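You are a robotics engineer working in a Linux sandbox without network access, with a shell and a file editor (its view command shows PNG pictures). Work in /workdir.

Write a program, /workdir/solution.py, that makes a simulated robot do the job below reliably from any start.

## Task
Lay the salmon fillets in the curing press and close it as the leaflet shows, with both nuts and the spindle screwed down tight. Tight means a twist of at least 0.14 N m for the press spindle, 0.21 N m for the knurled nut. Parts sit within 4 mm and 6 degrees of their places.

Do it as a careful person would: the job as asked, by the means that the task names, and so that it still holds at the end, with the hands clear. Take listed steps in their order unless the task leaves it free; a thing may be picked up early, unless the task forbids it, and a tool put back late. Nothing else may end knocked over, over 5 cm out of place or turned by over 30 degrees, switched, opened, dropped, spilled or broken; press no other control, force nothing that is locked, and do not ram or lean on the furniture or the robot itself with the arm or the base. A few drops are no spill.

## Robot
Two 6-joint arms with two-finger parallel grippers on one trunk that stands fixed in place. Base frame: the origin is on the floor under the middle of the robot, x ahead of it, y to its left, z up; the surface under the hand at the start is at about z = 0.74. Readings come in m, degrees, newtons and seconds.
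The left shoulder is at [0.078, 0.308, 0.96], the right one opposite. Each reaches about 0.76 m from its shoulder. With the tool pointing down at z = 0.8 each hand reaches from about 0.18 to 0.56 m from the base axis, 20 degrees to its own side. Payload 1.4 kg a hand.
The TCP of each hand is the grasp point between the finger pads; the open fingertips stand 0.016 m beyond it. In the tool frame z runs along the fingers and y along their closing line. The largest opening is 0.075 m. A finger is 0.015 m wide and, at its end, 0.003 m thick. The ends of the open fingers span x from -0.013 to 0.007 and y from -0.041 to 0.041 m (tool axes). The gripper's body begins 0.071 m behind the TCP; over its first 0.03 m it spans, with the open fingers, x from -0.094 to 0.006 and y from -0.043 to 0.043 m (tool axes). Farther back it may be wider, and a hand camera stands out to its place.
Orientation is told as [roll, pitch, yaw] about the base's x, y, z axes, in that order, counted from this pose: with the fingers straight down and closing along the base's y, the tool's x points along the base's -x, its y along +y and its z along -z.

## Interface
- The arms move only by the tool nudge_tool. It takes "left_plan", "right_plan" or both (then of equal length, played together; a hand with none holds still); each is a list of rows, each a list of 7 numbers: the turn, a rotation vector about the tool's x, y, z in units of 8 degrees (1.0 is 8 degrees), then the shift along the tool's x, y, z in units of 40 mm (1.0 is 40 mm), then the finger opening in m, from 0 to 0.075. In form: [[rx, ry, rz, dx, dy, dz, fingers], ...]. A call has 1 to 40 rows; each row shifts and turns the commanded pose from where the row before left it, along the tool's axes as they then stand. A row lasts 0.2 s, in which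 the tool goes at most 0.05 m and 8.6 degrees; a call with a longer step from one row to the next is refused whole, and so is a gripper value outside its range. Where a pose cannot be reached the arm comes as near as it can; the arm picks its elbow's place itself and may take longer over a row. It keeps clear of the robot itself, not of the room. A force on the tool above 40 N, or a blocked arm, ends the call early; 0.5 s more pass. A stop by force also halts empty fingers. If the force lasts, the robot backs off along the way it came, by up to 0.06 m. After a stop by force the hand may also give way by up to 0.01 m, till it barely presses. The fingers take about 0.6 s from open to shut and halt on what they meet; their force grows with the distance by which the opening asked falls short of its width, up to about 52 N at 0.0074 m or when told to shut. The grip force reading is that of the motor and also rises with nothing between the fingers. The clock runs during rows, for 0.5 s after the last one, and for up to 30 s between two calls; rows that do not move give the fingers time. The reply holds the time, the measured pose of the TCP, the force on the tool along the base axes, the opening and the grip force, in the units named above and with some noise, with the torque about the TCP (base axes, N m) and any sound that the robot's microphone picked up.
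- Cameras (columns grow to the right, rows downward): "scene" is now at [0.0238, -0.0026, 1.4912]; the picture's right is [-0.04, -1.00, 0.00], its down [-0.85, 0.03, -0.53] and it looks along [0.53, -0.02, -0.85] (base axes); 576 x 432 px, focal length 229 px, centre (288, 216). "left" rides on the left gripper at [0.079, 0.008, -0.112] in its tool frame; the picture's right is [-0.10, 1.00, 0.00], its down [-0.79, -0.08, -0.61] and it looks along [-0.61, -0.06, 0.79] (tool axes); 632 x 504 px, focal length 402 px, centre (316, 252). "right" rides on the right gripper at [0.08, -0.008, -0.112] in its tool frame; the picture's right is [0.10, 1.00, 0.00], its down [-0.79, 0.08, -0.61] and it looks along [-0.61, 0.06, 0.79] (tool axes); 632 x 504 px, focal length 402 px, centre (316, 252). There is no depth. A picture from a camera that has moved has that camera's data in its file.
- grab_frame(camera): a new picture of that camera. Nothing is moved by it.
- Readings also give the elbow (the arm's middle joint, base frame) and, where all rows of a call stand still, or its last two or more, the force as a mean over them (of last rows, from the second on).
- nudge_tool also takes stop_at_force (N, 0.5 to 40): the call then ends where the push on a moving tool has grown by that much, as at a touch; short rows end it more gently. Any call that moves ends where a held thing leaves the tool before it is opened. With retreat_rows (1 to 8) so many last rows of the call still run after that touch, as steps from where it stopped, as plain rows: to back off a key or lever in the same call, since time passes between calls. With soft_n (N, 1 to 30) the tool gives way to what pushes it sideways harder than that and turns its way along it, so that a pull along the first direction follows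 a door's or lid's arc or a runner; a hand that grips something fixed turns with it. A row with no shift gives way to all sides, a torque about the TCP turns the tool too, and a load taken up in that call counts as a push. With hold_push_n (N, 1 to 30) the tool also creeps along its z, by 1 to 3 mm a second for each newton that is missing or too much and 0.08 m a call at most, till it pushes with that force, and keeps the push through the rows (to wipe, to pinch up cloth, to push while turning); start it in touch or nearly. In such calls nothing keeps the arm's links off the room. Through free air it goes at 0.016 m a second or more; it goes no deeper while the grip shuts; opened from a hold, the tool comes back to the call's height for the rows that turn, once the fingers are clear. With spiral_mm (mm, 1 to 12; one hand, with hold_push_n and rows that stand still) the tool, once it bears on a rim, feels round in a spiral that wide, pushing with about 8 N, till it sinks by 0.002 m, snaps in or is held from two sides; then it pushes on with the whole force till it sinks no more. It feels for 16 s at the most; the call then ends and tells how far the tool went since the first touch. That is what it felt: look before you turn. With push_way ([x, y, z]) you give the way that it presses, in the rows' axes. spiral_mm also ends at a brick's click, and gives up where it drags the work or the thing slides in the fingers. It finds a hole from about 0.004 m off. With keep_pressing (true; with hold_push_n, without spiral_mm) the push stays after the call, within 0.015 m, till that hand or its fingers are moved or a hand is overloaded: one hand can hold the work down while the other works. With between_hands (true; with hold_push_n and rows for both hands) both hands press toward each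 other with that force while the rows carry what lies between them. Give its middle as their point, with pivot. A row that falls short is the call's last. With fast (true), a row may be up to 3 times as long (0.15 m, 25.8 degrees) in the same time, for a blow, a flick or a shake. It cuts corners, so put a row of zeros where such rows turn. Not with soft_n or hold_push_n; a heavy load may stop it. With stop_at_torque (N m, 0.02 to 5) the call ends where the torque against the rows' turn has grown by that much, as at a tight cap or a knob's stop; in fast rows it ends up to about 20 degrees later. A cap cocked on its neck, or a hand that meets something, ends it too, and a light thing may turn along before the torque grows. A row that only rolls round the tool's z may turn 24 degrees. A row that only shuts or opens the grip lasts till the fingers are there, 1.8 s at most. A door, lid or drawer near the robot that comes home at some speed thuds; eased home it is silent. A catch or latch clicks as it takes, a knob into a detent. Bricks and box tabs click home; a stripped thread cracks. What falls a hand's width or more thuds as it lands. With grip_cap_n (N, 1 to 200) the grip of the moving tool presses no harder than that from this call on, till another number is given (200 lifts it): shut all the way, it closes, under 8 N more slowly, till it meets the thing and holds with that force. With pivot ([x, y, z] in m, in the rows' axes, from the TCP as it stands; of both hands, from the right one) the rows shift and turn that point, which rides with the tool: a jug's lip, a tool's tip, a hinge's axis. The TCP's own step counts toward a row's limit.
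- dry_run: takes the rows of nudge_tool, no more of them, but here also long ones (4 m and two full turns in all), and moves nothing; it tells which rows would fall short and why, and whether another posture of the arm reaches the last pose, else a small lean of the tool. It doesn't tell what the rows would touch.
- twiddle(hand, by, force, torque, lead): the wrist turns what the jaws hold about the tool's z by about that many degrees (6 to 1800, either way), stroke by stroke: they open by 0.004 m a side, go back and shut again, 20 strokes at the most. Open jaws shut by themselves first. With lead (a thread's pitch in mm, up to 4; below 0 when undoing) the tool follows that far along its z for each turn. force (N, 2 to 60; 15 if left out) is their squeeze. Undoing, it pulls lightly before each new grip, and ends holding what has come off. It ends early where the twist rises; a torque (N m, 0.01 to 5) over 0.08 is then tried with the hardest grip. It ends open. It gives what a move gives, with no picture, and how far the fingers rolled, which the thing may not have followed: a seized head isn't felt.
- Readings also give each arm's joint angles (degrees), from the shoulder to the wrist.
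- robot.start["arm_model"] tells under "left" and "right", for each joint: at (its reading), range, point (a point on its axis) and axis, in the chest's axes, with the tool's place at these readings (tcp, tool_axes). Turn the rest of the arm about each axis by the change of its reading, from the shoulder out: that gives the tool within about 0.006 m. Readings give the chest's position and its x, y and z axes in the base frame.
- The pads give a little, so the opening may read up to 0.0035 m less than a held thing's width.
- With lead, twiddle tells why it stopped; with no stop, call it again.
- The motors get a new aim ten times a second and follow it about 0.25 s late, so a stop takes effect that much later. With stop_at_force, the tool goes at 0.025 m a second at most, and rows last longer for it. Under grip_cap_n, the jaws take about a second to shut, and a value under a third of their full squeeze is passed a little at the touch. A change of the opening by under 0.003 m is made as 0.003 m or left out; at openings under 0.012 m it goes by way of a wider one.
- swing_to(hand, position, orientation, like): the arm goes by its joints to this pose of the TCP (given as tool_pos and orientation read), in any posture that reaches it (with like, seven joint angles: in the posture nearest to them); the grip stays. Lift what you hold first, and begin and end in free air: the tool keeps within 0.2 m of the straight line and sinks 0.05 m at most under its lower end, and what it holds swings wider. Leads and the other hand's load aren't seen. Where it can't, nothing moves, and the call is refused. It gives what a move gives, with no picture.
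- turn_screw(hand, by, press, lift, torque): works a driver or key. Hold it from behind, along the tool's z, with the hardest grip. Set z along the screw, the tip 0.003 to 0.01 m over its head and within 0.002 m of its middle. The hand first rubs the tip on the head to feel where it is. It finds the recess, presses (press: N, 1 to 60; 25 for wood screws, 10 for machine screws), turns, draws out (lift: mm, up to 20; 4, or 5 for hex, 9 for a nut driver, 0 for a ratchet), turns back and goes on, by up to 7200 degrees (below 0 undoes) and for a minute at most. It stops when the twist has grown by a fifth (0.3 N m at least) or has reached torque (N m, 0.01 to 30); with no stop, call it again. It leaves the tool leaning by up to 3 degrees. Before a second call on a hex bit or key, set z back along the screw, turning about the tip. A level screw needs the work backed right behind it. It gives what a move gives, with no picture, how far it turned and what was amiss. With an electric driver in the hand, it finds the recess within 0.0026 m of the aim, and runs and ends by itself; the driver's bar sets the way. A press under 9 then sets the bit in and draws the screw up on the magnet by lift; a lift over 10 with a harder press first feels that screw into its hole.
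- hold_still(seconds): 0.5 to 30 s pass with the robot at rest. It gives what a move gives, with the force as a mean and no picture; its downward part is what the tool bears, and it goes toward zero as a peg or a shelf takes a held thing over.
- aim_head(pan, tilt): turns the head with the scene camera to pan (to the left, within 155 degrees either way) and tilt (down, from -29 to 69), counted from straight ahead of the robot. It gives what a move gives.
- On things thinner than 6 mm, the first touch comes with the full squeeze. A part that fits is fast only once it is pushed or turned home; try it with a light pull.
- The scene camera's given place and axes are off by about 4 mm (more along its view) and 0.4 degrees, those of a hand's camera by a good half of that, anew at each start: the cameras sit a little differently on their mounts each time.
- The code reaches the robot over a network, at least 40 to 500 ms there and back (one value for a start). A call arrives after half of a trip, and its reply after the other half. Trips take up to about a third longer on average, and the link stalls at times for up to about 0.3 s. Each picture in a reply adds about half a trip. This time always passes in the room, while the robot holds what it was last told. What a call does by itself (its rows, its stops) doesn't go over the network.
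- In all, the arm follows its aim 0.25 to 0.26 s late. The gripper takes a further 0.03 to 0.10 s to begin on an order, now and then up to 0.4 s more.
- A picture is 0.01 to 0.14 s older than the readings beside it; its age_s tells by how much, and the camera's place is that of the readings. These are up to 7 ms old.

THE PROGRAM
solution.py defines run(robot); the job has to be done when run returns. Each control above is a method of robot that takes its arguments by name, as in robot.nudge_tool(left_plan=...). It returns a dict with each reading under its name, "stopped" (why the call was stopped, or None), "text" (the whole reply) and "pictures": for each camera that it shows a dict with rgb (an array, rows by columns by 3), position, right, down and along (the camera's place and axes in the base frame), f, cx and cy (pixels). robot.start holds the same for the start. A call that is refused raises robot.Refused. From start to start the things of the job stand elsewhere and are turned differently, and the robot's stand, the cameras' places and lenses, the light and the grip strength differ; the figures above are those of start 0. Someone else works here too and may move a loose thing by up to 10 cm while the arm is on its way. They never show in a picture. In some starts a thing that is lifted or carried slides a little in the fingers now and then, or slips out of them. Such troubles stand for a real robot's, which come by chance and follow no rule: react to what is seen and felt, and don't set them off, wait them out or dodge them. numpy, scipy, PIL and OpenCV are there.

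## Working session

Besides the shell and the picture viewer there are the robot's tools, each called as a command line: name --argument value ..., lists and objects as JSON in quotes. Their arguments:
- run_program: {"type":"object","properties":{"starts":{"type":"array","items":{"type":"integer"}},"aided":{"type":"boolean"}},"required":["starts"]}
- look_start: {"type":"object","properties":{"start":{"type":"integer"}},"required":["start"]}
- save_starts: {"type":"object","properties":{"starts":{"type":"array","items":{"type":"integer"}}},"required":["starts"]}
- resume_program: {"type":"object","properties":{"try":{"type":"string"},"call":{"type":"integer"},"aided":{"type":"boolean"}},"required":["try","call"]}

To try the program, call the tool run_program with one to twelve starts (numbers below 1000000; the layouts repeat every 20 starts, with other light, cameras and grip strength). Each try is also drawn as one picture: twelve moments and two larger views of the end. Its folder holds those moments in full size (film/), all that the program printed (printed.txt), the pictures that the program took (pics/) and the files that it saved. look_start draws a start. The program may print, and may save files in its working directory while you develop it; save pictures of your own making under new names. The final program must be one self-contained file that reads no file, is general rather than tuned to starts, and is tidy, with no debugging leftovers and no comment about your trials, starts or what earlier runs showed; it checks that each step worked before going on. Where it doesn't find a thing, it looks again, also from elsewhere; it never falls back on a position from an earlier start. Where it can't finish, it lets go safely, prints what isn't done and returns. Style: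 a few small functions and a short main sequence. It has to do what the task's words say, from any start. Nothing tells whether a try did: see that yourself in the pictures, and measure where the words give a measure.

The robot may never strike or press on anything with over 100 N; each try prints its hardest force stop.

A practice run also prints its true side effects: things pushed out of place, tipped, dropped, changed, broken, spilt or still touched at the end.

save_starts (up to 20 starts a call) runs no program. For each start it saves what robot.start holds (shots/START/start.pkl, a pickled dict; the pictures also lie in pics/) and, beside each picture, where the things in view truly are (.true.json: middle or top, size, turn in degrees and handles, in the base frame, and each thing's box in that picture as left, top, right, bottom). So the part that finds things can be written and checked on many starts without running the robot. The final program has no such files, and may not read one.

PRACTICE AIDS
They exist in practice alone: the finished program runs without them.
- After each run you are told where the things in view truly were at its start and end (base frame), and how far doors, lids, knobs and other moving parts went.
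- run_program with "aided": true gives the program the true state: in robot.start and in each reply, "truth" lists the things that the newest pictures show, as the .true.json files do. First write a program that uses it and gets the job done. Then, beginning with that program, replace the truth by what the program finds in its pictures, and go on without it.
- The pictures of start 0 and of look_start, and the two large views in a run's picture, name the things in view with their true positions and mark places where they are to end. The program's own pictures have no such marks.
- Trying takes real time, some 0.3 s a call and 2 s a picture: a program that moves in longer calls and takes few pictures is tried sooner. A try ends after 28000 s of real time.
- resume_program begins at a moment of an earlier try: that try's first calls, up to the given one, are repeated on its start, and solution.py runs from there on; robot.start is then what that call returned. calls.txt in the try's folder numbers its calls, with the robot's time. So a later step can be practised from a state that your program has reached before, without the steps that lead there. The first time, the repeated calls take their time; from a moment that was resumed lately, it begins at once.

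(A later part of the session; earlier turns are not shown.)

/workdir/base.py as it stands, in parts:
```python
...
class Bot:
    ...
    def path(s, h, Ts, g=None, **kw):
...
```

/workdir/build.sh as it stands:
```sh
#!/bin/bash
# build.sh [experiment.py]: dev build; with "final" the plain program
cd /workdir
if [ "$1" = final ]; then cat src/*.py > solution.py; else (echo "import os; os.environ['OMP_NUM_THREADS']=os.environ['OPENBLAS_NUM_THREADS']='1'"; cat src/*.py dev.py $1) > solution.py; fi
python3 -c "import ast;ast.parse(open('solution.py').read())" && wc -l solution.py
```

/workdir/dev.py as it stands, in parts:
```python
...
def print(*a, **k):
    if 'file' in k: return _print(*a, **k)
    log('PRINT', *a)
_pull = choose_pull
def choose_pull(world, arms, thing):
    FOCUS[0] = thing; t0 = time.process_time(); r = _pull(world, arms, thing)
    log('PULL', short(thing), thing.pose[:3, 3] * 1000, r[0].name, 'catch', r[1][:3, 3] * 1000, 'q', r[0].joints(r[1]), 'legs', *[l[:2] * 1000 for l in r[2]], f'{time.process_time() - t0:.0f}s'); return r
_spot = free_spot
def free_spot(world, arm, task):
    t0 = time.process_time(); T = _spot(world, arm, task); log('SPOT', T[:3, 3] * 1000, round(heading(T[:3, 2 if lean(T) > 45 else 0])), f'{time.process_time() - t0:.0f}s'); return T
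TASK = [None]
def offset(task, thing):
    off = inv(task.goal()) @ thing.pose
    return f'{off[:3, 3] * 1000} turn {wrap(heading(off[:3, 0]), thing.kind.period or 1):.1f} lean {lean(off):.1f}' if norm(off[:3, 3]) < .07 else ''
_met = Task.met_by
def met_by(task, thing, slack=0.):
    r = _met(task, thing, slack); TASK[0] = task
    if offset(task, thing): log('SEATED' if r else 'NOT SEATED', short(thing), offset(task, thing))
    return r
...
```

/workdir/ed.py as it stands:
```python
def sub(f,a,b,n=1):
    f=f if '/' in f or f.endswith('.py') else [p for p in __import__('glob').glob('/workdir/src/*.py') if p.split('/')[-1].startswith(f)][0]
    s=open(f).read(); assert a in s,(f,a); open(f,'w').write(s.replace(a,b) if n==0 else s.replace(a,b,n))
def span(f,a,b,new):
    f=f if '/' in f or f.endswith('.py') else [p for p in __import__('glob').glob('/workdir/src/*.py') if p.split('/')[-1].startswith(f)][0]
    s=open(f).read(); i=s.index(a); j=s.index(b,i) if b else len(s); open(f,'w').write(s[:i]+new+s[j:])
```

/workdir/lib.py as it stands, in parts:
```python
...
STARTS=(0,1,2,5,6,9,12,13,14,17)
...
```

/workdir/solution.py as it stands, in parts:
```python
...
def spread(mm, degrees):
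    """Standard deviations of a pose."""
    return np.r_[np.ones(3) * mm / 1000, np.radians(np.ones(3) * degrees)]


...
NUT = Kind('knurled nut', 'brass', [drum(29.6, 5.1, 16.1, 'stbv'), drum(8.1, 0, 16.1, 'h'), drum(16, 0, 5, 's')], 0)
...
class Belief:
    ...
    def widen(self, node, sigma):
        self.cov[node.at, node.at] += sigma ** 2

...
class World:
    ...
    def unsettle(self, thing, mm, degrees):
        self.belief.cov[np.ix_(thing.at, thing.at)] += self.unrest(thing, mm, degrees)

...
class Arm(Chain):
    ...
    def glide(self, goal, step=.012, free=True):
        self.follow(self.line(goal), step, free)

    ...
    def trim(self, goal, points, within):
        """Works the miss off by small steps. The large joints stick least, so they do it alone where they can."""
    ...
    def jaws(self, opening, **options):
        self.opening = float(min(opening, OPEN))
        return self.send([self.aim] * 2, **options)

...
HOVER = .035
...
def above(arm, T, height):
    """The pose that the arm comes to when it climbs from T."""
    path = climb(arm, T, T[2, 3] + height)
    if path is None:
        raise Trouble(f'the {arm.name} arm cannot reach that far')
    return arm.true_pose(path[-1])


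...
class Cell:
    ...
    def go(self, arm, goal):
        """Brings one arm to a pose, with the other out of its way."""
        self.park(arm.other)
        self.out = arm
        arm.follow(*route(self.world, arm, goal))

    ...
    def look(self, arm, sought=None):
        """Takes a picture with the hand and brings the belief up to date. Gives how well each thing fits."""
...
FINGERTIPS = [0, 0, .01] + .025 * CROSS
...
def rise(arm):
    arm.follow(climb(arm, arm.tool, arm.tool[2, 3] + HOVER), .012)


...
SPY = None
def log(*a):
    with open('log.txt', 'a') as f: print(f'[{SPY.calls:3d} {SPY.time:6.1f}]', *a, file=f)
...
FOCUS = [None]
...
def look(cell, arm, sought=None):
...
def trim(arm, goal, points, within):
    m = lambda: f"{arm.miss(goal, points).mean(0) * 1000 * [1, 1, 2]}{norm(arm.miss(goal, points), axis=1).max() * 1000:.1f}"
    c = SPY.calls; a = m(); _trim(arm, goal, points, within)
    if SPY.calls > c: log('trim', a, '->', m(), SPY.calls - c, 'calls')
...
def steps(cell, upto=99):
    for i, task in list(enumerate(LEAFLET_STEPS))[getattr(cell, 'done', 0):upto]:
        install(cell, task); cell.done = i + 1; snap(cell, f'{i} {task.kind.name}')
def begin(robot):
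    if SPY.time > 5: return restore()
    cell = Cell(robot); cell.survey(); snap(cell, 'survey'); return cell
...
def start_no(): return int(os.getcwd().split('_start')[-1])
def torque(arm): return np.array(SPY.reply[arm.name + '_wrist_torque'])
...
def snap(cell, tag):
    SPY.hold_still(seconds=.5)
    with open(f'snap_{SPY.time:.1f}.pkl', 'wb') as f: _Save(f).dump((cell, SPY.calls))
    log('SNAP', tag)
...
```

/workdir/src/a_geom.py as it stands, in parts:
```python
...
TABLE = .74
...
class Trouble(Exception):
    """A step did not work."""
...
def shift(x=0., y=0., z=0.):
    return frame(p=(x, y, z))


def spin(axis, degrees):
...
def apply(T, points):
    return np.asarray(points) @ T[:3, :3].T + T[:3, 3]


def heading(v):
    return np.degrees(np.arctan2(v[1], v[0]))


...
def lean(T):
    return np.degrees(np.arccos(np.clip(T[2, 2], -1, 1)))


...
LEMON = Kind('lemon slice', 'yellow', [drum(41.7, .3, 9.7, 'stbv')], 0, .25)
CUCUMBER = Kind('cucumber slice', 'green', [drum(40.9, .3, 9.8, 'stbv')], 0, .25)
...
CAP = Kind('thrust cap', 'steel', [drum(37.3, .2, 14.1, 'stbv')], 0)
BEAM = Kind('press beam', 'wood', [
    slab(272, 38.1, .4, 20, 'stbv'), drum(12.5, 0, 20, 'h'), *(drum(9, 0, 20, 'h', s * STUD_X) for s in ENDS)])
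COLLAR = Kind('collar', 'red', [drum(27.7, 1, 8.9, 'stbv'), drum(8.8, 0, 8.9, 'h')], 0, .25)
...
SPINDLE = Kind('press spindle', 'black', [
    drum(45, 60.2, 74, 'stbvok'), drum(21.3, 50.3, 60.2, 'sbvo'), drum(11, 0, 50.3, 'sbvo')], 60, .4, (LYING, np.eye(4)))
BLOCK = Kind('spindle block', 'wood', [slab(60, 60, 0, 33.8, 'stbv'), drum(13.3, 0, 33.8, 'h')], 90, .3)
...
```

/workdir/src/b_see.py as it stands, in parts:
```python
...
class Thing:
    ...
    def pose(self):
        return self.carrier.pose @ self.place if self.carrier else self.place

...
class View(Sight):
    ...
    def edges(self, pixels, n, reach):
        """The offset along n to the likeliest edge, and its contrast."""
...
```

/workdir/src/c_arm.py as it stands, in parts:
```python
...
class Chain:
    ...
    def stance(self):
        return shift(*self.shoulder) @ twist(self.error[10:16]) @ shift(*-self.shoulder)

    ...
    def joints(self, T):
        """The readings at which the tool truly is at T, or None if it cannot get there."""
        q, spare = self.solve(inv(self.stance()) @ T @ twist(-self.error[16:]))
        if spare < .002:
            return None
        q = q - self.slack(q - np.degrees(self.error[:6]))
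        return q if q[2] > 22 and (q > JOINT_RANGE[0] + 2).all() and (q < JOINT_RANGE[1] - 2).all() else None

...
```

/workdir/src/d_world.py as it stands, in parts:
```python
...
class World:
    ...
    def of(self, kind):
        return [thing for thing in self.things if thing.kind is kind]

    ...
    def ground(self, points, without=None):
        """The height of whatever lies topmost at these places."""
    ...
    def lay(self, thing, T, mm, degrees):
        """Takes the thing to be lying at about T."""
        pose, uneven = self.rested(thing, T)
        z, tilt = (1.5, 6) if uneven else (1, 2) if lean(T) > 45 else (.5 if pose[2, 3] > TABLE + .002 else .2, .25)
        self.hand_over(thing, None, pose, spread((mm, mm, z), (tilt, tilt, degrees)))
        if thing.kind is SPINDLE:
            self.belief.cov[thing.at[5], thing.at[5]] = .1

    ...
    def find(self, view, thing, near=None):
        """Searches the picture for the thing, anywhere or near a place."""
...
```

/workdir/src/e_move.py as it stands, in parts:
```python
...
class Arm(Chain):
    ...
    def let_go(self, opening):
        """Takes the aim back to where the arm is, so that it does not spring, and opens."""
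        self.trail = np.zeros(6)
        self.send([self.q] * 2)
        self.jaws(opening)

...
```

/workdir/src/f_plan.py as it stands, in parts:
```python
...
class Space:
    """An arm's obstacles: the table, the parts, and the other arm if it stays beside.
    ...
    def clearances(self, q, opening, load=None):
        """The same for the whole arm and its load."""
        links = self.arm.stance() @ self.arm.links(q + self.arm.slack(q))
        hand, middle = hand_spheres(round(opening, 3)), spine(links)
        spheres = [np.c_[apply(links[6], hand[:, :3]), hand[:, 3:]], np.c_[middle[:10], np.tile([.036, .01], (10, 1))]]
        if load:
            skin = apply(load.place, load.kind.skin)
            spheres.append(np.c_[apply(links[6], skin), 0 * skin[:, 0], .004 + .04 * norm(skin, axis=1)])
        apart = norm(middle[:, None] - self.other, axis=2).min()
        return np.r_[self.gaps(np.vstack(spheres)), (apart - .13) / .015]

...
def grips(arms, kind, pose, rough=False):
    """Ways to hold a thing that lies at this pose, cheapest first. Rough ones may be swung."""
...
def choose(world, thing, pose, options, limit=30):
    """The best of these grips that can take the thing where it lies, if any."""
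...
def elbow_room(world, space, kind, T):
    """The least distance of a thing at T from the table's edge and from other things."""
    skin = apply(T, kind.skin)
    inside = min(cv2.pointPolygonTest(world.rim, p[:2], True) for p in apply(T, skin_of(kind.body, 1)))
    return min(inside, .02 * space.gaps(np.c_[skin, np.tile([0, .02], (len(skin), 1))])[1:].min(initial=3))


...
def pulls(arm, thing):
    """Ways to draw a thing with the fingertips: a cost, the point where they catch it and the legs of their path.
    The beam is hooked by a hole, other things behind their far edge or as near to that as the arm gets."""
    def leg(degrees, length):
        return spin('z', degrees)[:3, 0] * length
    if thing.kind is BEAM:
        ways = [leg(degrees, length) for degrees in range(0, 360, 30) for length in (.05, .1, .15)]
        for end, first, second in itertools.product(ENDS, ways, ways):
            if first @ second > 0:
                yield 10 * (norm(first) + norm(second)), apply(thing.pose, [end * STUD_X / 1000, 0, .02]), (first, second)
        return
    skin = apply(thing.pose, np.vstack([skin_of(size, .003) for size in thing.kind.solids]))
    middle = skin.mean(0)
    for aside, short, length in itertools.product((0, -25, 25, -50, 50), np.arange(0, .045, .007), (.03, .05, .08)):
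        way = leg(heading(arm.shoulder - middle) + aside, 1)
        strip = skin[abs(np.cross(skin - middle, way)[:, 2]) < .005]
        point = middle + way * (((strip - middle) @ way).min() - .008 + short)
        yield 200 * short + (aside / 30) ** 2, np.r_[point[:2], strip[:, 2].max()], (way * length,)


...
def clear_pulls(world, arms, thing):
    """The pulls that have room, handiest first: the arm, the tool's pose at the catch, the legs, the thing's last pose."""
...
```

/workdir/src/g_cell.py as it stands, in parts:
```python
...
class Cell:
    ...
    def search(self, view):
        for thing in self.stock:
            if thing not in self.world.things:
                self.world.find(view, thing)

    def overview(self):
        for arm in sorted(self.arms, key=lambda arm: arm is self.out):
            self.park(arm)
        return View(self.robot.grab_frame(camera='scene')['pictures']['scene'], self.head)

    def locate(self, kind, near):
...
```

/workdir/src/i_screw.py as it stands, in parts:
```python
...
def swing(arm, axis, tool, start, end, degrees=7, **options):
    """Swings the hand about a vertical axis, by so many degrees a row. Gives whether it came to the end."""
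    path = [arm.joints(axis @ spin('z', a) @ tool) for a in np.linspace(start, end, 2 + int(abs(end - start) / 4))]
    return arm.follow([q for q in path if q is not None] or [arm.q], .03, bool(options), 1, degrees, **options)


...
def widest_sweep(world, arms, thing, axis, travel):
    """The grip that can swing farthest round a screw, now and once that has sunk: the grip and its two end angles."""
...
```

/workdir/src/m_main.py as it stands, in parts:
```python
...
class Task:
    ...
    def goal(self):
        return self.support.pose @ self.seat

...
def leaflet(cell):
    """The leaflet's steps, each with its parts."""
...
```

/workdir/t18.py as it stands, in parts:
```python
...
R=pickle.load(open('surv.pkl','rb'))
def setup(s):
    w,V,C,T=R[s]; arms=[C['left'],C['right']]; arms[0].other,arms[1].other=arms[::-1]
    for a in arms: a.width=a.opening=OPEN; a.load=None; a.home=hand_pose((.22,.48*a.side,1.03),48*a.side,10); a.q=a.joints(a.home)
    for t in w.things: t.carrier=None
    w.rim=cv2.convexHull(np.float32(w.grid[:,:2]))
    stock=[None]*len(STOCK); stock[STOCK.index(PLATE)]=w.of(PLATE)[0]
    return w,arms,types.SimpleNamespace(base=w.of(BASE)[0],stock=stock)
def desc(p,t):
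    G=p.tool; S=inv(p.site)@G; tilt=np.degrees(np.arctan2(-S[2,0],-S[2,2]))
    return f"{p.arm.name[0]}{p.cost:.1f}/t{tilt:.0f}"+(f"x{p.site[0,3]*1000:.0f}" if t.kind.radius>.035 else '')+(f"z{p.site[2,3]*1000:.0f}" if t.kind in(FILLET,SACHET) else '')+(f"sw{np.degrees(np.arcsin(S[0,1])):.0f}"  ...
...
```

```bash
cd /workdir && cat > t24.py <<'E'
from t18 import *
for s in (5,6,9):
    w,arms,cell=setup(s); print(s,'base',cell.base.pose[:3,3],heading(cell.base.pose[:3,0]),lean(cell.base.pose))
    for k in (COLLAR,LEMON,CUCUMBER,CAP):
        print(k.name,[(t.pose[:3,3].round(4),round(lean(t.pose),1)) for t in w.of(k)])
w,arms,cell=setup(5); L=sum(leaflet(cell),[])
for task in L[:7]:
    t=[t for t in w.of(task.kind) if not t.carrier][0]; t.carrier=cell.base; t.place=task.seat
task=L[7]; t=[t for t in w.of(task.kind) if not t.carrier][0]
for g in grips(arms,t.kind,t.pose):
    sp=Space(w,g.arm,t); out=[]
    for a in range(0,360,15):
        T=task.goal()@spin('z',a)@g.tool; q=g.arm.joints(T)
        if q is not None and g.arm.joints(shift(.006,0,.03)@T) is not None: out.append(f'{a}:{sp.clearances(q,g.width+.005).min():.1f}')
    print(desc(g,t),*out)
E
python3 t24.py
```

```text
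5 base [0.4853 0.1195 0.7403] 91.36467539561052 0.023815802000086737
collar [(array([0.6066, 0.476 , 0.7396]), np.float64(0.1)), (array([0.6095, 0.304 , 0.74  ]), np.float64(0.3))]
lemon slice [(array([ 0.3095, -0.2316,  0.7468]), np.float64(16.8)), (array([ 0.4683, -0.3891,  0.74  ]), np.float64(0.1))]
cucumber slice [(array([ 0.717 , -0.2421,  0.7399]), np.float64(1.1)), (array([ 0.4408, -0.2968,  0.7463]), np.float64(19.9))]
thrust cap [(array([ 0.7159, -0.0638,  0.7402]), np.float64(0.5))]
6 base [0.5339 0.0423 0.7404] 89.80984090152883 0.10562655701551546
collar [(array([0.4408, 0.477 , 0.7397]), np.float64(0.2)), (array([0.6566, 0.3612, 0.7396]), np.float64(0.3))]
lemon slice [(array([ 0.4062, -0.3654,  0.7484]), np.float64(0.7)), (array([ 0.3421, -0.3942,  0.7458]), np.float64(15.1))]
cucumber slice [(array([ 0.4585, -0.435 ,  0.7394]), np.float64(0.9)), (array([ 0.7069, -0.3965,  0.7397]), np.float64(0.8))]
thrust cap [(array([ 0.5493, -0.4454,  0.7401]), np.float64(0.4))]
9 base [0.4577 0.0577 0.7403] 87.97026516911757 0.04779173874796502
collar [(array([0.5018, 0.469 , 0.7397]), np.float64(0.1)), (array([0.6089, 0.2836, 0.7397]), np.float64(0.2))]
lemon slice [(array([ 0.3363, -0.2778,  0.7488]), np.float64(0.6)), (array([ 0.5731, -0.4347,  0.7401]), np.float64(0.2))]
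cucumber slice [(array([ 0.4989, -0.4188,  0.7398]), np.float64(0.8)), (array([ 0.4421, -0.3395,  0.7481]), np.float64(2.3))]
thrust cap [(array([ 0.6499, -0.431 ,  0.7394]), np.float64(0.2))]
l0.0/t-0 0:-0.3 15:-0.8 135:0.4 150:0.1 165:-0.6 180:-0.2 195:-0.1 210:-0.2 225:0.4 240:0.4 255:0.4 270:0.4 285:0.4 300:0.4 315:-0.1 330:-0.3 345:-0.3
r0.0/t-0
l0.0/t10 0:-0.3 150:0.2 165:-0.5 180:-0.2 195:-0.0 210:0.2 225:0.4 240:0.4 255:0.4 270:0.4 285:0.4 300:0.4 315:-0.3 330:0.1 345:-0.2
r0.0/t10
l0.2/t20 0:-0.4 150:0.2 165:-0.4 180:-0.2 195:0.1 210:0.3 225:0.4 240:0.4 255:0.4 270:0.4 285:0.4 300:0.4 315:0.4 330:0.2 345:-0.1
r0.2/t20
l0.4/t30 0:-0.4 150:0.2 165:-0.6 180:-0.2 195:0.1 210:0.3 225:0.4 240:0.4 255:0.4 270:0.4 285:0.4 300:0.4 315:0.4 330:0.4 345:-0.1
r0.4/t30
l0.7/t38 165:-0.6 180:-0.3 195:-0.2 210:-0.3 225:0.4 240:0.4 255:0.4 270:0.4 285:0.4 300:0.4 315:0.4 330:0.4 345:-0.0
r0.7/t38 300:0.3 315:0.3 330:0.3 345:0.2
l1.0/t45 165:-0.6 180:-0.3 195:-0.3 210:-0.4 225:-0.2 240:0.4 255:0.4 270:0.4 285:0.4 300:0.4 315:0.4 330:0.4 345:-0.0
r1.0/t45 0:-0.3 285:0.3 300:0.3 315:0.3 330:0.3 345:0.2
l1.1/t-15 0:-0.6 15:-0.8 135:0.4 150:-0.3 165:-0.6 180:-0.1 195:-0.2 300:-0.1 315:-1.2 330:-1.1 345:-1.6
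r1.1/t-15
l1.2/t50 165:-0.6 180:-0.4 195:-1.0 210:-0.3 225:-0.1 240:0.4 255:0.4 270:0.4 285:0.4 300:0.4 315:0.4 330:0.4 345:-0.1
r1.2/t50 0:-0.5 270:0.3 285:0.3 300:0.3 315:0.3 330:0.3 345:0.1
l1.4/t54 165:-1.3 180:-0.5 195:-0.6 210:-0.1 225:0.1 240:0.4 255:0.4 270:0.4 285:0.4 300:0.4 315:0.4 330:0.4
r1.4/t54 0:-0.4 270:0.3 285:0.3 300:0.3 315:0.3 330:0.3 345:0.1
l1.4/t-30 0:-0.8 15:-1.0 135:-0.3 150:-0.9 165:-0.8 180:-0.6 330:-1.1 345:-1.7
r1.4/t-30
l1.7/t58 180:-0.7 195:-1.1 210:-0.0 225:0.0 240:0.4 255:0.4 270:0.4 285:0.4 300:0.4 315:0.4 330:0.3
r1.7/t58 0:-0.6 15:-1.0 270:0.3 285:0.3 300:0.3 315:0.3 330:0.3 345:-0.8
```

```bash
cd /workdir && python3 - <<'E'
import sys; sys.path.insert(0,'/workdir')
from ed import *
sub('f_', '''        """The same for the whole arm and its load."""
        links = self.arm.stance() @''', '''        """The same for the whole arm and its load. The fingertips may all but brush the ground."""
        links = shift(z=.002) @ self.arm.stance() @''')
E
export OMP_NUM_THREADS=1 OPENBLAS_NUM_THREADS=1; (python3 t18.py 0 1 2 5 6 > o1.txt 2>&1 &) ; timeout 570 python3 t18.py 9 12 13 14 17 > o2.txt 2>&1; sleep 25; cat o1.txt o2.txt
cat > t24.py <<'E'
from t18 import *
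for s in STARTS:
    w,arms,cell=setup(s); print(s,'base',cell.base.pose[:2,3],*[f"{k.name[-5:]} {t.pose[:3,3]} h{heading(t.pose[:3,2 if lean(t.pose)>45 else 0]):.0f} l{lean(t.pose):.0f}" for k in (SPINDLE,BLOCK,BEAM) for t in w.of(k)])
E
python3 t24.py
```

```text
0 22 dish:l0.3/t-0x0 rack:l1.8/t30x84 fill:l4.2/t50x0z14 fill:r4.6/t30x8z18 sach:l3.5/t10x0z10 [cuc Pr [[-8.0, -0.0]]] cuc:r2.7/t45 lem:r2.0/t20 lem:r1.9/t30 cuc:r1.8/t10 plat:r0.6/t20x0 cap:r0.9/t20 [beam Pl [[-7.0, 13.0], [-13.0, 7.0]]] beam:l1.2/t20x0 coll:l1.7/t30 coll:l1.4/t20 nut:r0.3/t20 <r0.0/t30 160> nut:l0.2/t10 <l0.0/t10 210> [spin Pr [[-8.0, -2.0]]] [spin Rr5.3/t45x-1sw30->[ 46. -42.]] spin:r0.1/t10x0 <l0.0/t40x0 130>
1 20 dish:l0.2/t-0x-0 rack:l1.7/t30x84 fill:r4.7/t45x-8z16 fill:r4.2/t45x8z16 sach:l3.4/t-0x0z11 cuc:r2.0/t30 lem:l1.1/t20 lem:r1.7/t20 cuc:r1.6/t10 plat:r0.5/t20x0 cap:r1.0/t20 [beam Pr [[-0.0, -15.0], [-9.0, -5.0]]] beam:r1.2/t30x0 coll:l1.6/t30 coll:l1.4/t20 nut:r0.3/t20 <r0.0/t20 160> nut:l0.1/t10 <l0.0/t-0 230> [spin Rr2.7/t54x-0sw-15->[34. 15.]] spin:l0.1/t-0x0 <l0.0/t40x0 150>
2 16 dish:l0.5/t20x0 rack:l2.1/t45x84 fill:r4.8/t45x-8z16 fill:r4.2/t45x-8z16 sach:r3.7/t10x0z11 cuc:r1.5/t20 lem:r0.9/t10 lem:r1.4/t10 cuc:r1.4/t10 plat:r0.5/t10x0 cap:r1.2/t30 [beam Pr [[-0.0, -10.0], [-13.0, -8.0]]] beam:r1.1/t20x0 coll:l2.8/t45 coll:l1.5/t20 nut:r0.2/t10 <r0.0/t10 200> nut:l0.4/t20 <l0.0/t50 140> spin:r0.5/t30x0 <r0.0/t40x0 130>
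5 18 dish:l0.2/t-0x-0 rack:l1.7/t30x84 fill:l4.3/t45x8z14 fill:r4.3/t45x-8z16 sach:l3.5/t-0x0z11 cuc:r3.2/t45 lem:l1.4/t20 lem:r2.5/t38 cuc:r1.4/t30 plat:r1.1/t38x0 [cap Pr [[-8.0, -3.0]]] cap:r1.5/t38 [beam Pl [[5.0, 0.0], [0.0, 5.0]]] beam:l2.0/t30x25 coll:l1.7/t20 coll:l2.0/t30 nut:r0.6/t30 <l0.0/t40 130> nut:l0.2/t10 <l0.0/t10 230> spin:r0.7/t0x-0 <l0.0/t40x0 150>
6 16 dish:l0.3/t-0x-0 rack:l2.0/t45x84 fill:l4.2/t45x8z14 fill:r4.2/t50x0z14 sach:l4.1/t20x0z12 cuc:r3.0/t50 lem:r2.0/t38 lem:r1.7/t38 cuc:r2.2/t30 plat:r1.0/t38x0 cap:r1.4/t38 [beam Pr [[-0.0, -15.0], [-13.0, -8.0]]] beam:r4.8/t50x-75 coll:l2.3/t38 coll:l1.7/t20 nut:r0.5/t30 <r0.0/t50 130> nut:l0.3/t20 <l0.0/t30 150> [spin Pr [[-8.0, -1.0]]] [spin Rr3.0/t54x-1sw15->[32. -7.]] spin:r0.0/t-0x0 <l0.0/t40x0 100>
9 19 dish:l0.2/t-0x-0 rack:l1.7/t30x84 fill:r4.8/t45x-8z16 fill:r4.4/t30x-8z18 sach:l3.4/t-0x0z11 cuc:r1.5/t30 lem:r1.3/t20 lem:r1.9/t30 cuc:r1.7/t10 plat:r0.5/t20x0 cap:r1.6/t30 [beam Pr [[-13.0, 7.0], [-13.0, -8.0]]] beam:r1.4/t30x0 coll:l1.9/t30 coll:l1.5/t10 nut:r0.3/t20 <r0.0/t20 160> nut:l0.1/t10 <l0.0/t-0 230> [spin Rr1.8/t54x1->[29.  4.]] spin:r0.1/t10x0 <l0.0/t20x0 140>
12 16 dish:l0.2/t-0x-0 rack:l2.0/t45x84 fill:l4.1/t45x0z18 fill:r4.3/t45x8z16 sach:l3.5/t10x12z10 [cuc Pr [[-8.0, -2.0]]] cuc:r2.9/t45 lem:l1.7/t38 lem:r2.1/t38 cuc:r3.3/t45 plat:r0.9/t30x0 cap:r1.6/t38 [beam Pr [[-0.0, -10.0], [-13.0, -8.0]]] beam:r2.8/t45x-50 coll:l2.0/t38 coll:l1.6/t30 nut:r0.5/t30 <r0.0/t60 140> nut:l0.3/t20 <l0.0/t20 150> spin:r0.3/t20x-1 <l0.0/t40x0 110>
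13 20 dish:l0.2/t-0x-0 rack:l1.6/t30x84 fill:r4.6/t45x-8z16 fill:r4.4/t45x-8z16 sach:l3.6/t10x0z10 cuc:r1.7/t30 lem:r1.2/t20 lem:r1.8/t30 cuc:r1.8/t10 plat:r0.5/t20x0 cap:r0.9/t20 [beam Pr [[-0.0, -15.0], [-13.0, -8.0]]] beam:r1.8/t38x-25 coll:l1.8/t30 coll:l1.7/t10 nut:r0.3/t20 <r0.0/t30 150> nut:l0.2/t10 <l0.0/t10 220> [spin Rr9.9/t54x-0sw42->[30. -5.]] spin:r0.0/t0x0 <l0.0/t40x0 130>
14 18 dish:l0.2/t-0x0 rack:l1.7/t30x-84 fill:r4.6/t45x-8z16 fill:r4.2/t45x-8z14 sach:r3.5/t10x0z10 cuc:r1.4/t20 lem:r0.8/t10 lem:r1.6/t10 cuc:r1.5/t-0 plat:r0.4/t10x0 cap:r0.9/t10 [beam Pr [[-10.0, 0.0], [-15.0, 0.0]]] beam:r1.1/t20x0 coll:l2.3/t38 coll:l1.6/t10 nut:r0.8/t38 <r0.0/t10 220> nut:l0.2/t10 <l0.0/t10 220> [spin Rr9.6/t50x-1sw-42->[ 46. -46.]] spin:r0.1/t0x0 <l0.0/t40x0 130>
17 25 dish:l0.3/t10x-0 rack:l1.9/t45x84 fill:r4.6/t45x-8z16 fill:r4.2/t45x-8z14 sach:l3.9/t20x12z12 cuc:r1.4/t30 lem:r1.1/t10 lem:r1.7/t20 cuc:r1.5/t10 plat:r0.5/t20x0 [cap Pr [[-8.0, -1.0]]] cap:r1.5/t38 [beam Pl [[-7.0, 13.0], [-15.0, 0.0]]] beam:l1.7/t38x25 coll:l2.3/t45 coll:l1.9/t38 nut:r0.2/t10 <r0.0/t10 200> nut:l0.3/t20 <l0.0/t40 140> [spin the press spindle is out of reach] <r0.0/t40x0 130>
0 base [0.4815 0.049 ] indle [ 0.735  -0.1895  0.7446] h99 l75 block [ 0.6322 -0.3541  0.7403] h0 l0  beam [0.6366 0.0622 0.74  ] h88 l1
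1 base [0.4576 0.0353] indle [ 0.7848 -0.2206  0.7447] h156 l74 block [ 0.5818 -0.3561  0.7401] h-0 l0  beam [ 0.6898 -0.0065  0.7401] h174 l0
2 base [ 0.4777 -0.0612] indle [ 0.5941 -0.4074  0.7393] h50 l0 block [ 0.5924 -0.4468  0.7403] h101 l0  beam [ 0.6059 -0.0721  0.7401] h90 l0
5 base [0.4853 0.1195] indle [ 0.6188 -0.3496  0.7447] h-121 l74 block [ 0.5891 -0.3031  0.7403] h0 l0  beam [0.6175 0.1092 0.7401] h90 l0
6 base [0.5339 0.0423] indle [ 0.7618 -0.2347  0.7448] h42 l74 block [ 0.6256 -0.36    0.7401] h90 l0  beam [0.6461 0.0308 0.7399] h90 l1
9 base [0.4577 0.0577] indle [ 0.6563 -0.2548  0.747 ] h-41 l75 block [ 0.581  -0.3494  0.7403] h0 l0  beam [ 0.7549 -0.085   0.7398] h83 l0
12 base [0.5261 0.0616] indle [ 0.5226 -0.391   0.744 ] h-55 l74 block [ 0.6312 -0.3525  0.74  ] h0 l0  beam [0.6552 0.0309 0.7401] h91 l0
13 base [0.4708 0.0453] indle [ 0.7078 -0.3304  0.7454] h41 l74 block [ 0.5748 -0.3571  0.7402] h-0 l0  beam [0.5983 0.034  0.74  ] h89 l1
14 base [ 0.4606 -0.0143] indle [ 0.6836 -0.4761  0.745 ] h82 l74 block [ 0.585  -0.4058  0.7402] h0 l0  beam [ 0.7026 -0.1949  0.7399] h91 l0
17 base [ 0.4926 -0.015 ] indle [ 0.7835 -0.3588  0.7443] h-95 l74 block [ 0.7209 -0.3912  0.7399] h22 l1  beam [0.6605 0.0208 0.7399] h90 l0
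```

```bash
cd /workdir && cat > t24.py <<'E'
from t18 import *
ims=[]
for s in (2,17):
    w,V,C,T=R[s]
    for t in T:
        if 'spindle' in t['name'] or 'block' in t['name']: print(s,t)
    for i in (8,9):
        rgb,f,c,cam,free,q,name=V[i]; im=rgb[...,::-1].copy()
        for t in w.of(BLOCK)+w.of(SPINDLE):
            P=apply(inv(cam)@t.place,t.kind.edges[:,:3]); u=P[:,:2]/P[:,2:]*f+c
            for x,y in u.round().astype(int): cv2.circle(im,(int(x),int(y)),0,(0,255,0),-1)
        ims.append(im)
cv2.imwrite('pics/a.png',np.vstack([np.hstack(ims[:2]),np.hstack(ims[2:])]))
E
python3 t24.py
```

```text
2 {'name': 'press spindle', 'centre': [0.592, -0.401, 0.777], 'size': [0.048, 0.047, 0.075], 'yaw': 175.0, 'tilt': 0, 'foot_top_z': [0.74, 0.815]}
17 {'name': 'press spindle', 'centre': [0.773, -0.395, 0.756], 'size': [0.048, 0.047, 0.075], 'yaw': -10.0, 'tilt': 73, 'foot_top_z': [0.719, 0.793]}
```

View /workdir/pics/a.png

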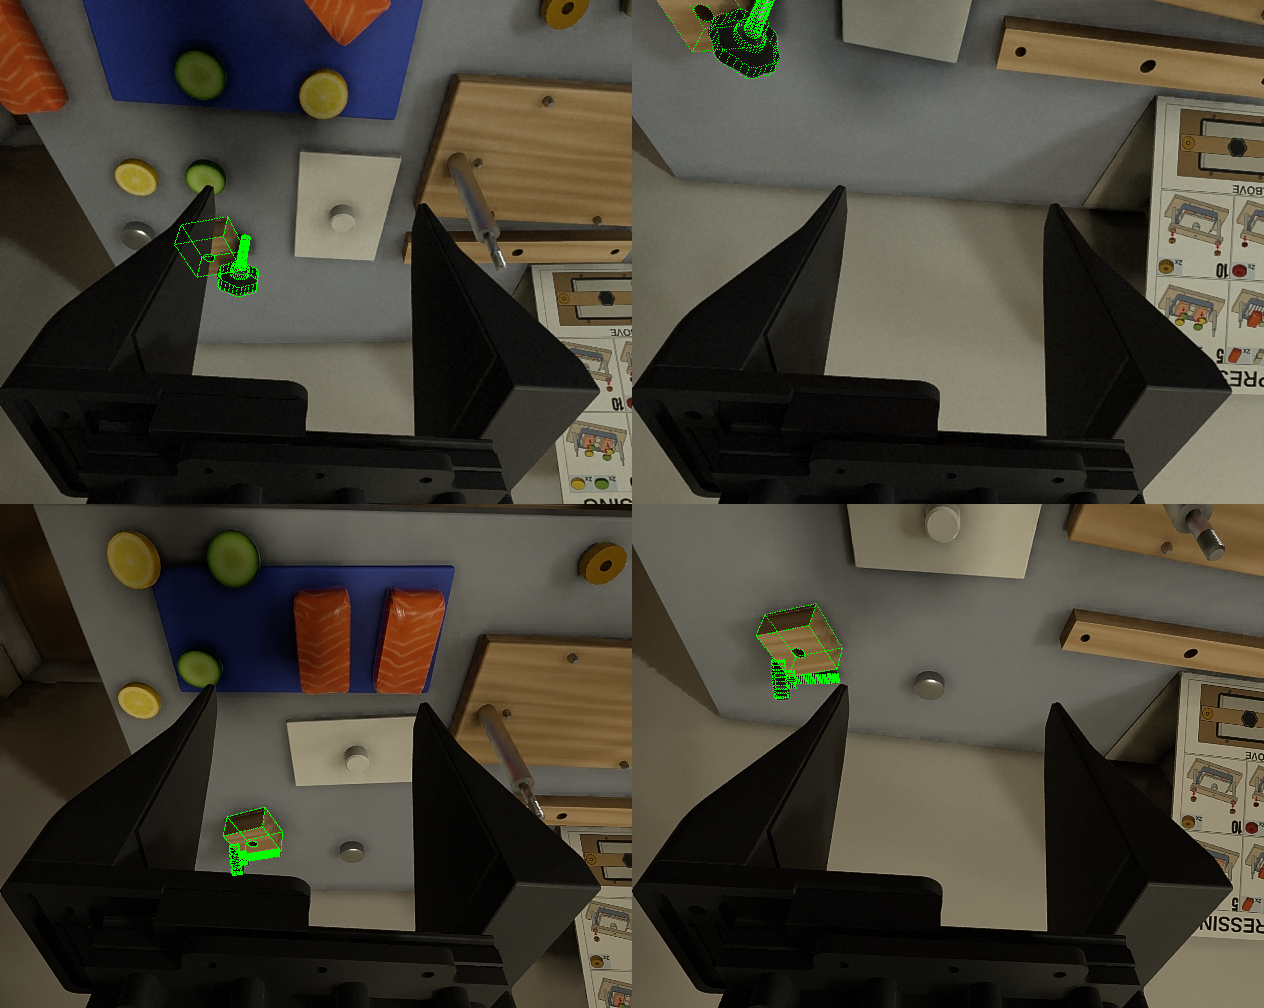

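```bash
cd /workdir && python3 - <<'E'
import json,glob
for s in range(20):
    f=glob.glob(f'shots/{s}/pics/*scene.true.json')[0]; T=json.load(open(f)); T=T if isinstance(T,list) else T.get('things',T)
    print(s,[(t['name'][-5:],t['centre'][:2]) for t in T if t['name'] in('press base','press beam','press spindle')])
E
python3 - <<'E'
import sys; sys.path.insert(0,'/workdir')
from ed import *
sub('f_', "itertools.product((0, -25, 25, -50, 50), np.arange(0, .045, .007), (.03, .05, .08)):", "itertools.product(range(-100, 101, 25), np.arange(0, .045, .007), (.03, .05, .08, .12)):")
sub('f_', "yield 200 * short + (aside / 30) ** 2,", "yield 200 * short + (aside / 30) ** 2 + 30 * max(0, length - .08),")
span('f_', "def choose_pull", None, '''def choose_pull(world, arms, thing):
    """The handiest pull after which the thing can be gripped, or else has the freest way to the robot."""
    found = []
    for pull in itertools.islice(clear_pulls(world, arms, thing), 40):
        arm, _, _, end = pull
        if len(found) < 12 and choose(world, thing, end, grips(arms, thing.kind, end, True), 12):
            return pull
        way = spin('z', heading(arm.shoulder - end[:3, 3]))[:3, 0]
        room = min(elbow_room(world, Space(world, arm, thing), thing.kind, shift(*way * far) @ end) for far in (.02, .04, .06))
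        found.append((min(room, .008), pull))
    if not found:
        raise Trouble(f'the {thing.kind.name} is out of reach')
    return max(found, key=lambda item: item[0])[1]
''')
sub('g_', '''                self.world.find(view, thing)

    def overview''', '''                self.world.find(view, thing)
        for spindle, block in itertools.product(self.world.of(SPINDLE), self.world.of(BLOCK)):
            stands = lean(spindle.pose) < 20 and spindle.pose[2, 3] < TABLE + .01
            if stands and norm((spindle.pose - block.pose)[:2, 3]) > .012:
                self.world.lay(block, shift(*spindle.pose[:2, 3], TABLE), 3, 15)

    def overview''')
E
export OMP_NUM_THREADS=1 OPENBLAS_NUM_THREADS=1; (python3 t18.py 0 6 > o1.txt 2>&1 &) ; timeout 570 python3 t18.py 17 9 > o2.txt 2>&1; sleep 5; cat o1.txt o2.txt
```

```text
0 [(' base', [0.483, 0.052]), (' beam', [0.637, 0.065]), ('indle', [0.728, -0.151])]
1 [(' base', [0.457, 0.04]), (' beam', [0.689, -0.001]), ('indle', [0.75, -0.199])]
2 [(' base', [0.477, -0.056]), (' beam', [0.605, -0.067]), ('indle', [0.592, -0.401])]
3 [(' base', [0.517, 0.053]), (' beam', [0.652, 0.04]), ('indle', [0.615, -0.434])]
4 [(' base', [0.488, 0.037]), (' beam', [0.602, 0.04]), ('indle', [0.719, -0.285])]
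5 [(' base', [0.48, 0.121]), (' beam', [0.611, 0.111]), ('indle', [0.592, -0.377])]
6 [(' base', [0.54, 0.051]), (' beam', [0.652, 0.04]), ('indle', [0.794, -0.201])]
7 [(' base', [0.462, 0.049]), (' beam', [0.691, -0.015]), ('indle', [0.668, -0.251])]
8 [(' base', [0.513, 0.095]), (' beam', [0.653, 0.106]), ('indle', [0.675, -0.106])]
9 [(' base', [0.459, 0.056]), (' beam', [0.755, -0.086]), ('indle', [0.686, -0.28])]
10 [(' base', [0.477, 0.058]), (' beam', [0.602, 0.04]), ('indle', [0.462, -0.405])]
11 [(' base', [0.464, -0.065]), (' beam', [0.593, -0.056]), ('indle', [0.518, -0.523])]
12 [(' base', [0.529, 0.063]), (' beam', [0.657, 0.032]), ('indle', [0.543, -0.418])]
13 [(' base', [0.475, 0.05]), (' beam', [0.602, 0.04]), ('indle', [0.742, -0.299])]
14 [(' base', [0.457, -0.01]), (' beam', [0.698, -0.19])]
15 [(' base', [0.469, -0.001]), (' beam', [0.593, -0.011]), ('indle', [0.482, -0.211])]
16 [(' base', [0.472, 0.063]), (' beam', [0.6, 0.04]), ('indle', [0.714, -0.013])]
17 [(' base', [0.491, -0.016]), (' beam', [0.658, 0.019]), ('indle', [0.773, -0.395])]
18 [(' base', [0.457, -0.06]), (' beam', [0.569, -0.023]), ('indle', [0.766, -0.122])]
19 [(' base', [0.49, -0.014]), (' beam', [0.602, -0.01]), ('indle', [0.611, -0.484])]
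0 22 dish:l0.3/t-0x0 rack:l1.8/t30x84 fill:l4.2/t50x0z14 fill:r4.6/t30x8z18 sach:l3.5/t10x0z10 [cuc Pr [[-12.0, -1.0]]] cuc:r2.4/t38 lem:r2.0/t20 lem:r1.9/t30 cuc:r1.8/t10 plat:r0.6/t20x0 cap:r0.9/t20 [beam Pl [[-7.0, 13.0], [-13.0, 7.0]]] beam:l1.2/t20x0 coll:l1.7/t30 coll:l1.4/t20 nut:r0.3/t20 <r0.0/t30 160> nut:l0.2/t10 <l0.0/t10 210> [spin Pr [[-12.0, -3.0]]] [spin Rr2.5/t45x-1sw15->[ 46. -42.]] spin:r0.1/t10x0 <l0.0/t40x0 130>
6 17 dish:l0.3/t-0x-0 rack:l2.0/t45x84 fill:l4.2/t45x8z14 fill:r4.2/t50x0z14 sach:l4.1/t20x0z12 cuc:r3.0/t50 lem:r2.0/t38 lem:r1.7/t38 cuc:r2.2/t30 plat:r1.0/t38x0 cap:r1.4/t38 [beam Pr [[-0.0, -15.0], [-13.0, -8.0]]] beam:r4.8/t50x-75 coll:l2.3/t38 coll:l1.7/t20 nut:r0.5/t30 <r0.0/t50 130> nut:l0.3/t20 <l0.0/t30 150> [spin Pr [[-12.0, -2.0]]] [spin Rr2.1/t45x-1sw15->[32. -7.]] spin:r0.0/t-0x0 <l0.0/t40x0 100>
17 66 dish:l0.3/t10x-0 rack:l1.9/t45x84 fill:r4.6/t45x-8z16 fill:r4.2/t45x-8z14 sach:l3.9/t20x12z12 cuc:r1.4/t30 lem:r1.1/t10 lem:r1.7/t20 cuc:r1.5/t10 plat:r0.5/t20x0 [cap Pr [[-12.0, -1.0]]] cap:r1.2/t30 [beam Pl [[-7.0, 13.0], [-15.0, 0.0]]] beam:l1.7/t38x25 coll:l2.3/t45 coll:l1.9/t38 nut:r0.2/t10 <r0.0/t10 200> nut:l0.3/t20 <l0.0/t40 140> [spin Pr [[0.0, -8.0]]] [spin Pr [[-3.0, -1.0]]] [spin Pr [[-3.0, 1.0]]] [spin Rr12.1/t58x-1sw-42->[43. 20.]] [spin ENDLESS] <r0.0/t40x0 130>
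9 19 dish:l0.2/t-0x-0 rack:l1.7/t30x84 fill:r4.8/t45x-8z16 fill:r4.4/t30x-8z18 sach:l3.4/t-0x0z11 cuc:r1.5/t30 lem:r1.3/t20 lem:r1.9/t30 cuc:r1.7/t10 plat:r0.5/t20x0 cap:r1.6/t30 [beam Pr [[-13.0, 7.0], [-13.0, -8.0]]] beam:r1.4/t30x0 coll:l1.9/t30 coll:l1.5/t10 nut:r0.3/t20 <r0.0/t20 160> nut:l0.1/t10 <l0.0/t-0 230> [spin Rr1.8/t54x1->[29.  4.]] spin:r0.1/t10x0 <l0.0/t20x0 140>
```

```bash
cd /workdir && cat > x8.py <<'E'
def tru(name, p):
    T = [x for x in SPY.reply.get('truth') or [] if x['name'] == name]
    if not T: return ''
    x = min(T, key=lambda x: norm(np.array(x['centre']) - p)); return f"TRUE {x['centre']} yaw {x['yaw']} tilt {x['tilt']}"
def state(cell, arm, thing, axis, tool, tag):
    T = inv(axis) @ arm.tool @ inv(tool); m = arm.torque + np.cross(arm.tool[:3, 3] - axis[:3, 3], arm.force)
    log(tag, 'at', T[:3, 3] * 1000, 'az', round(heading(T[:3, 0]), 1), 'F', arm.force, f'Mz {m[2]:.3f} ({arm.torque[2]:.2f})', 'dev', arm.aim - arm.q, f'w{arm.width * 1000:.1f}', tru(thing.kind.name, axis[:3, 3]))
    return m[2], heading(T[:3, 0])
def tighten(cell, task, cap=20):
    thing, world = task.thing, cell.world; TASK[0] = task; FOCUS[0] = thing
    def axis(): return shift(z=(thing.pose - task.goal())[2, 3]) @ task.goal()
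    grip, start, end = widest_sweep(world, cell.arms, thing, axis(), .007 if thing.kind is NUT else .046)
    arm, tool = grip.arm, grip.tool
    if thing.kind is SPINDLE: end = start - (start - end) // 60 * 60
    log('SWEEP', arm.name, start, end, 'tilt', lean(tool))
    cell.go(arm, above(arm, axis() @ spin('z', start) @ tool, HOVER), grip.opening)
    cell.look(arm); arm.glide(axis() @ spin('z', start) @ tool)
    for k in range(150):
        world.belief.widen(thing, spread((0, 0, 1), (0, 0, 10))); world.unsettle(cell.base, .5, .5)
        cell.look(arm); A = axis()
        arm.trim(A @ spin('z', start) @ tool, FINGERTIPS, .002)
        arm.jaws(0, grip_cap_n=cap); state(cell, arm, thing, A, tool, 'shut')
        near = thing.kind is NUT and (A - task.goal())[2, 3] < -.0052
        done = swing(arm, A, tool, start, end, 3 if near else 7, stop_at_torque=.2)
        m, now = state(cell, arm, thing, A, tool, f'stroke {k} {done}')
        now = start - (start - now + 20) % 360 + 20
        if not done or m > .16:
            snap(cell, 'stopped')
            for j in range(8):
                swing(arm, A, tool, now, now - 2 - j, 1, stop_at_torque=1); m, _ = state(cell, arm, thing, A, tool, f'more {j}')
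                if m > .4: break
            cell.look(arm)
        arm.let_go(grip.opening)
        if m > .25: rise(arm); cell.look(arm); return
        swing(arm, A, tool, now, start)
def experiment(robot):
    cell = begin(robot)
    if start_no() in (3, 4, 7): return steps(cell, range(6))
    steps(cell, (6, 7, 8))
    for task in cell.layers[8]: tighten(cell, task); snap(cell, 'tight')
E
./build.sh x8.py && python3 -c "
import subprocess" && python3 -m pyflakes solution.py 2>/dev/null | head
```

```text
1884 solution.py
```

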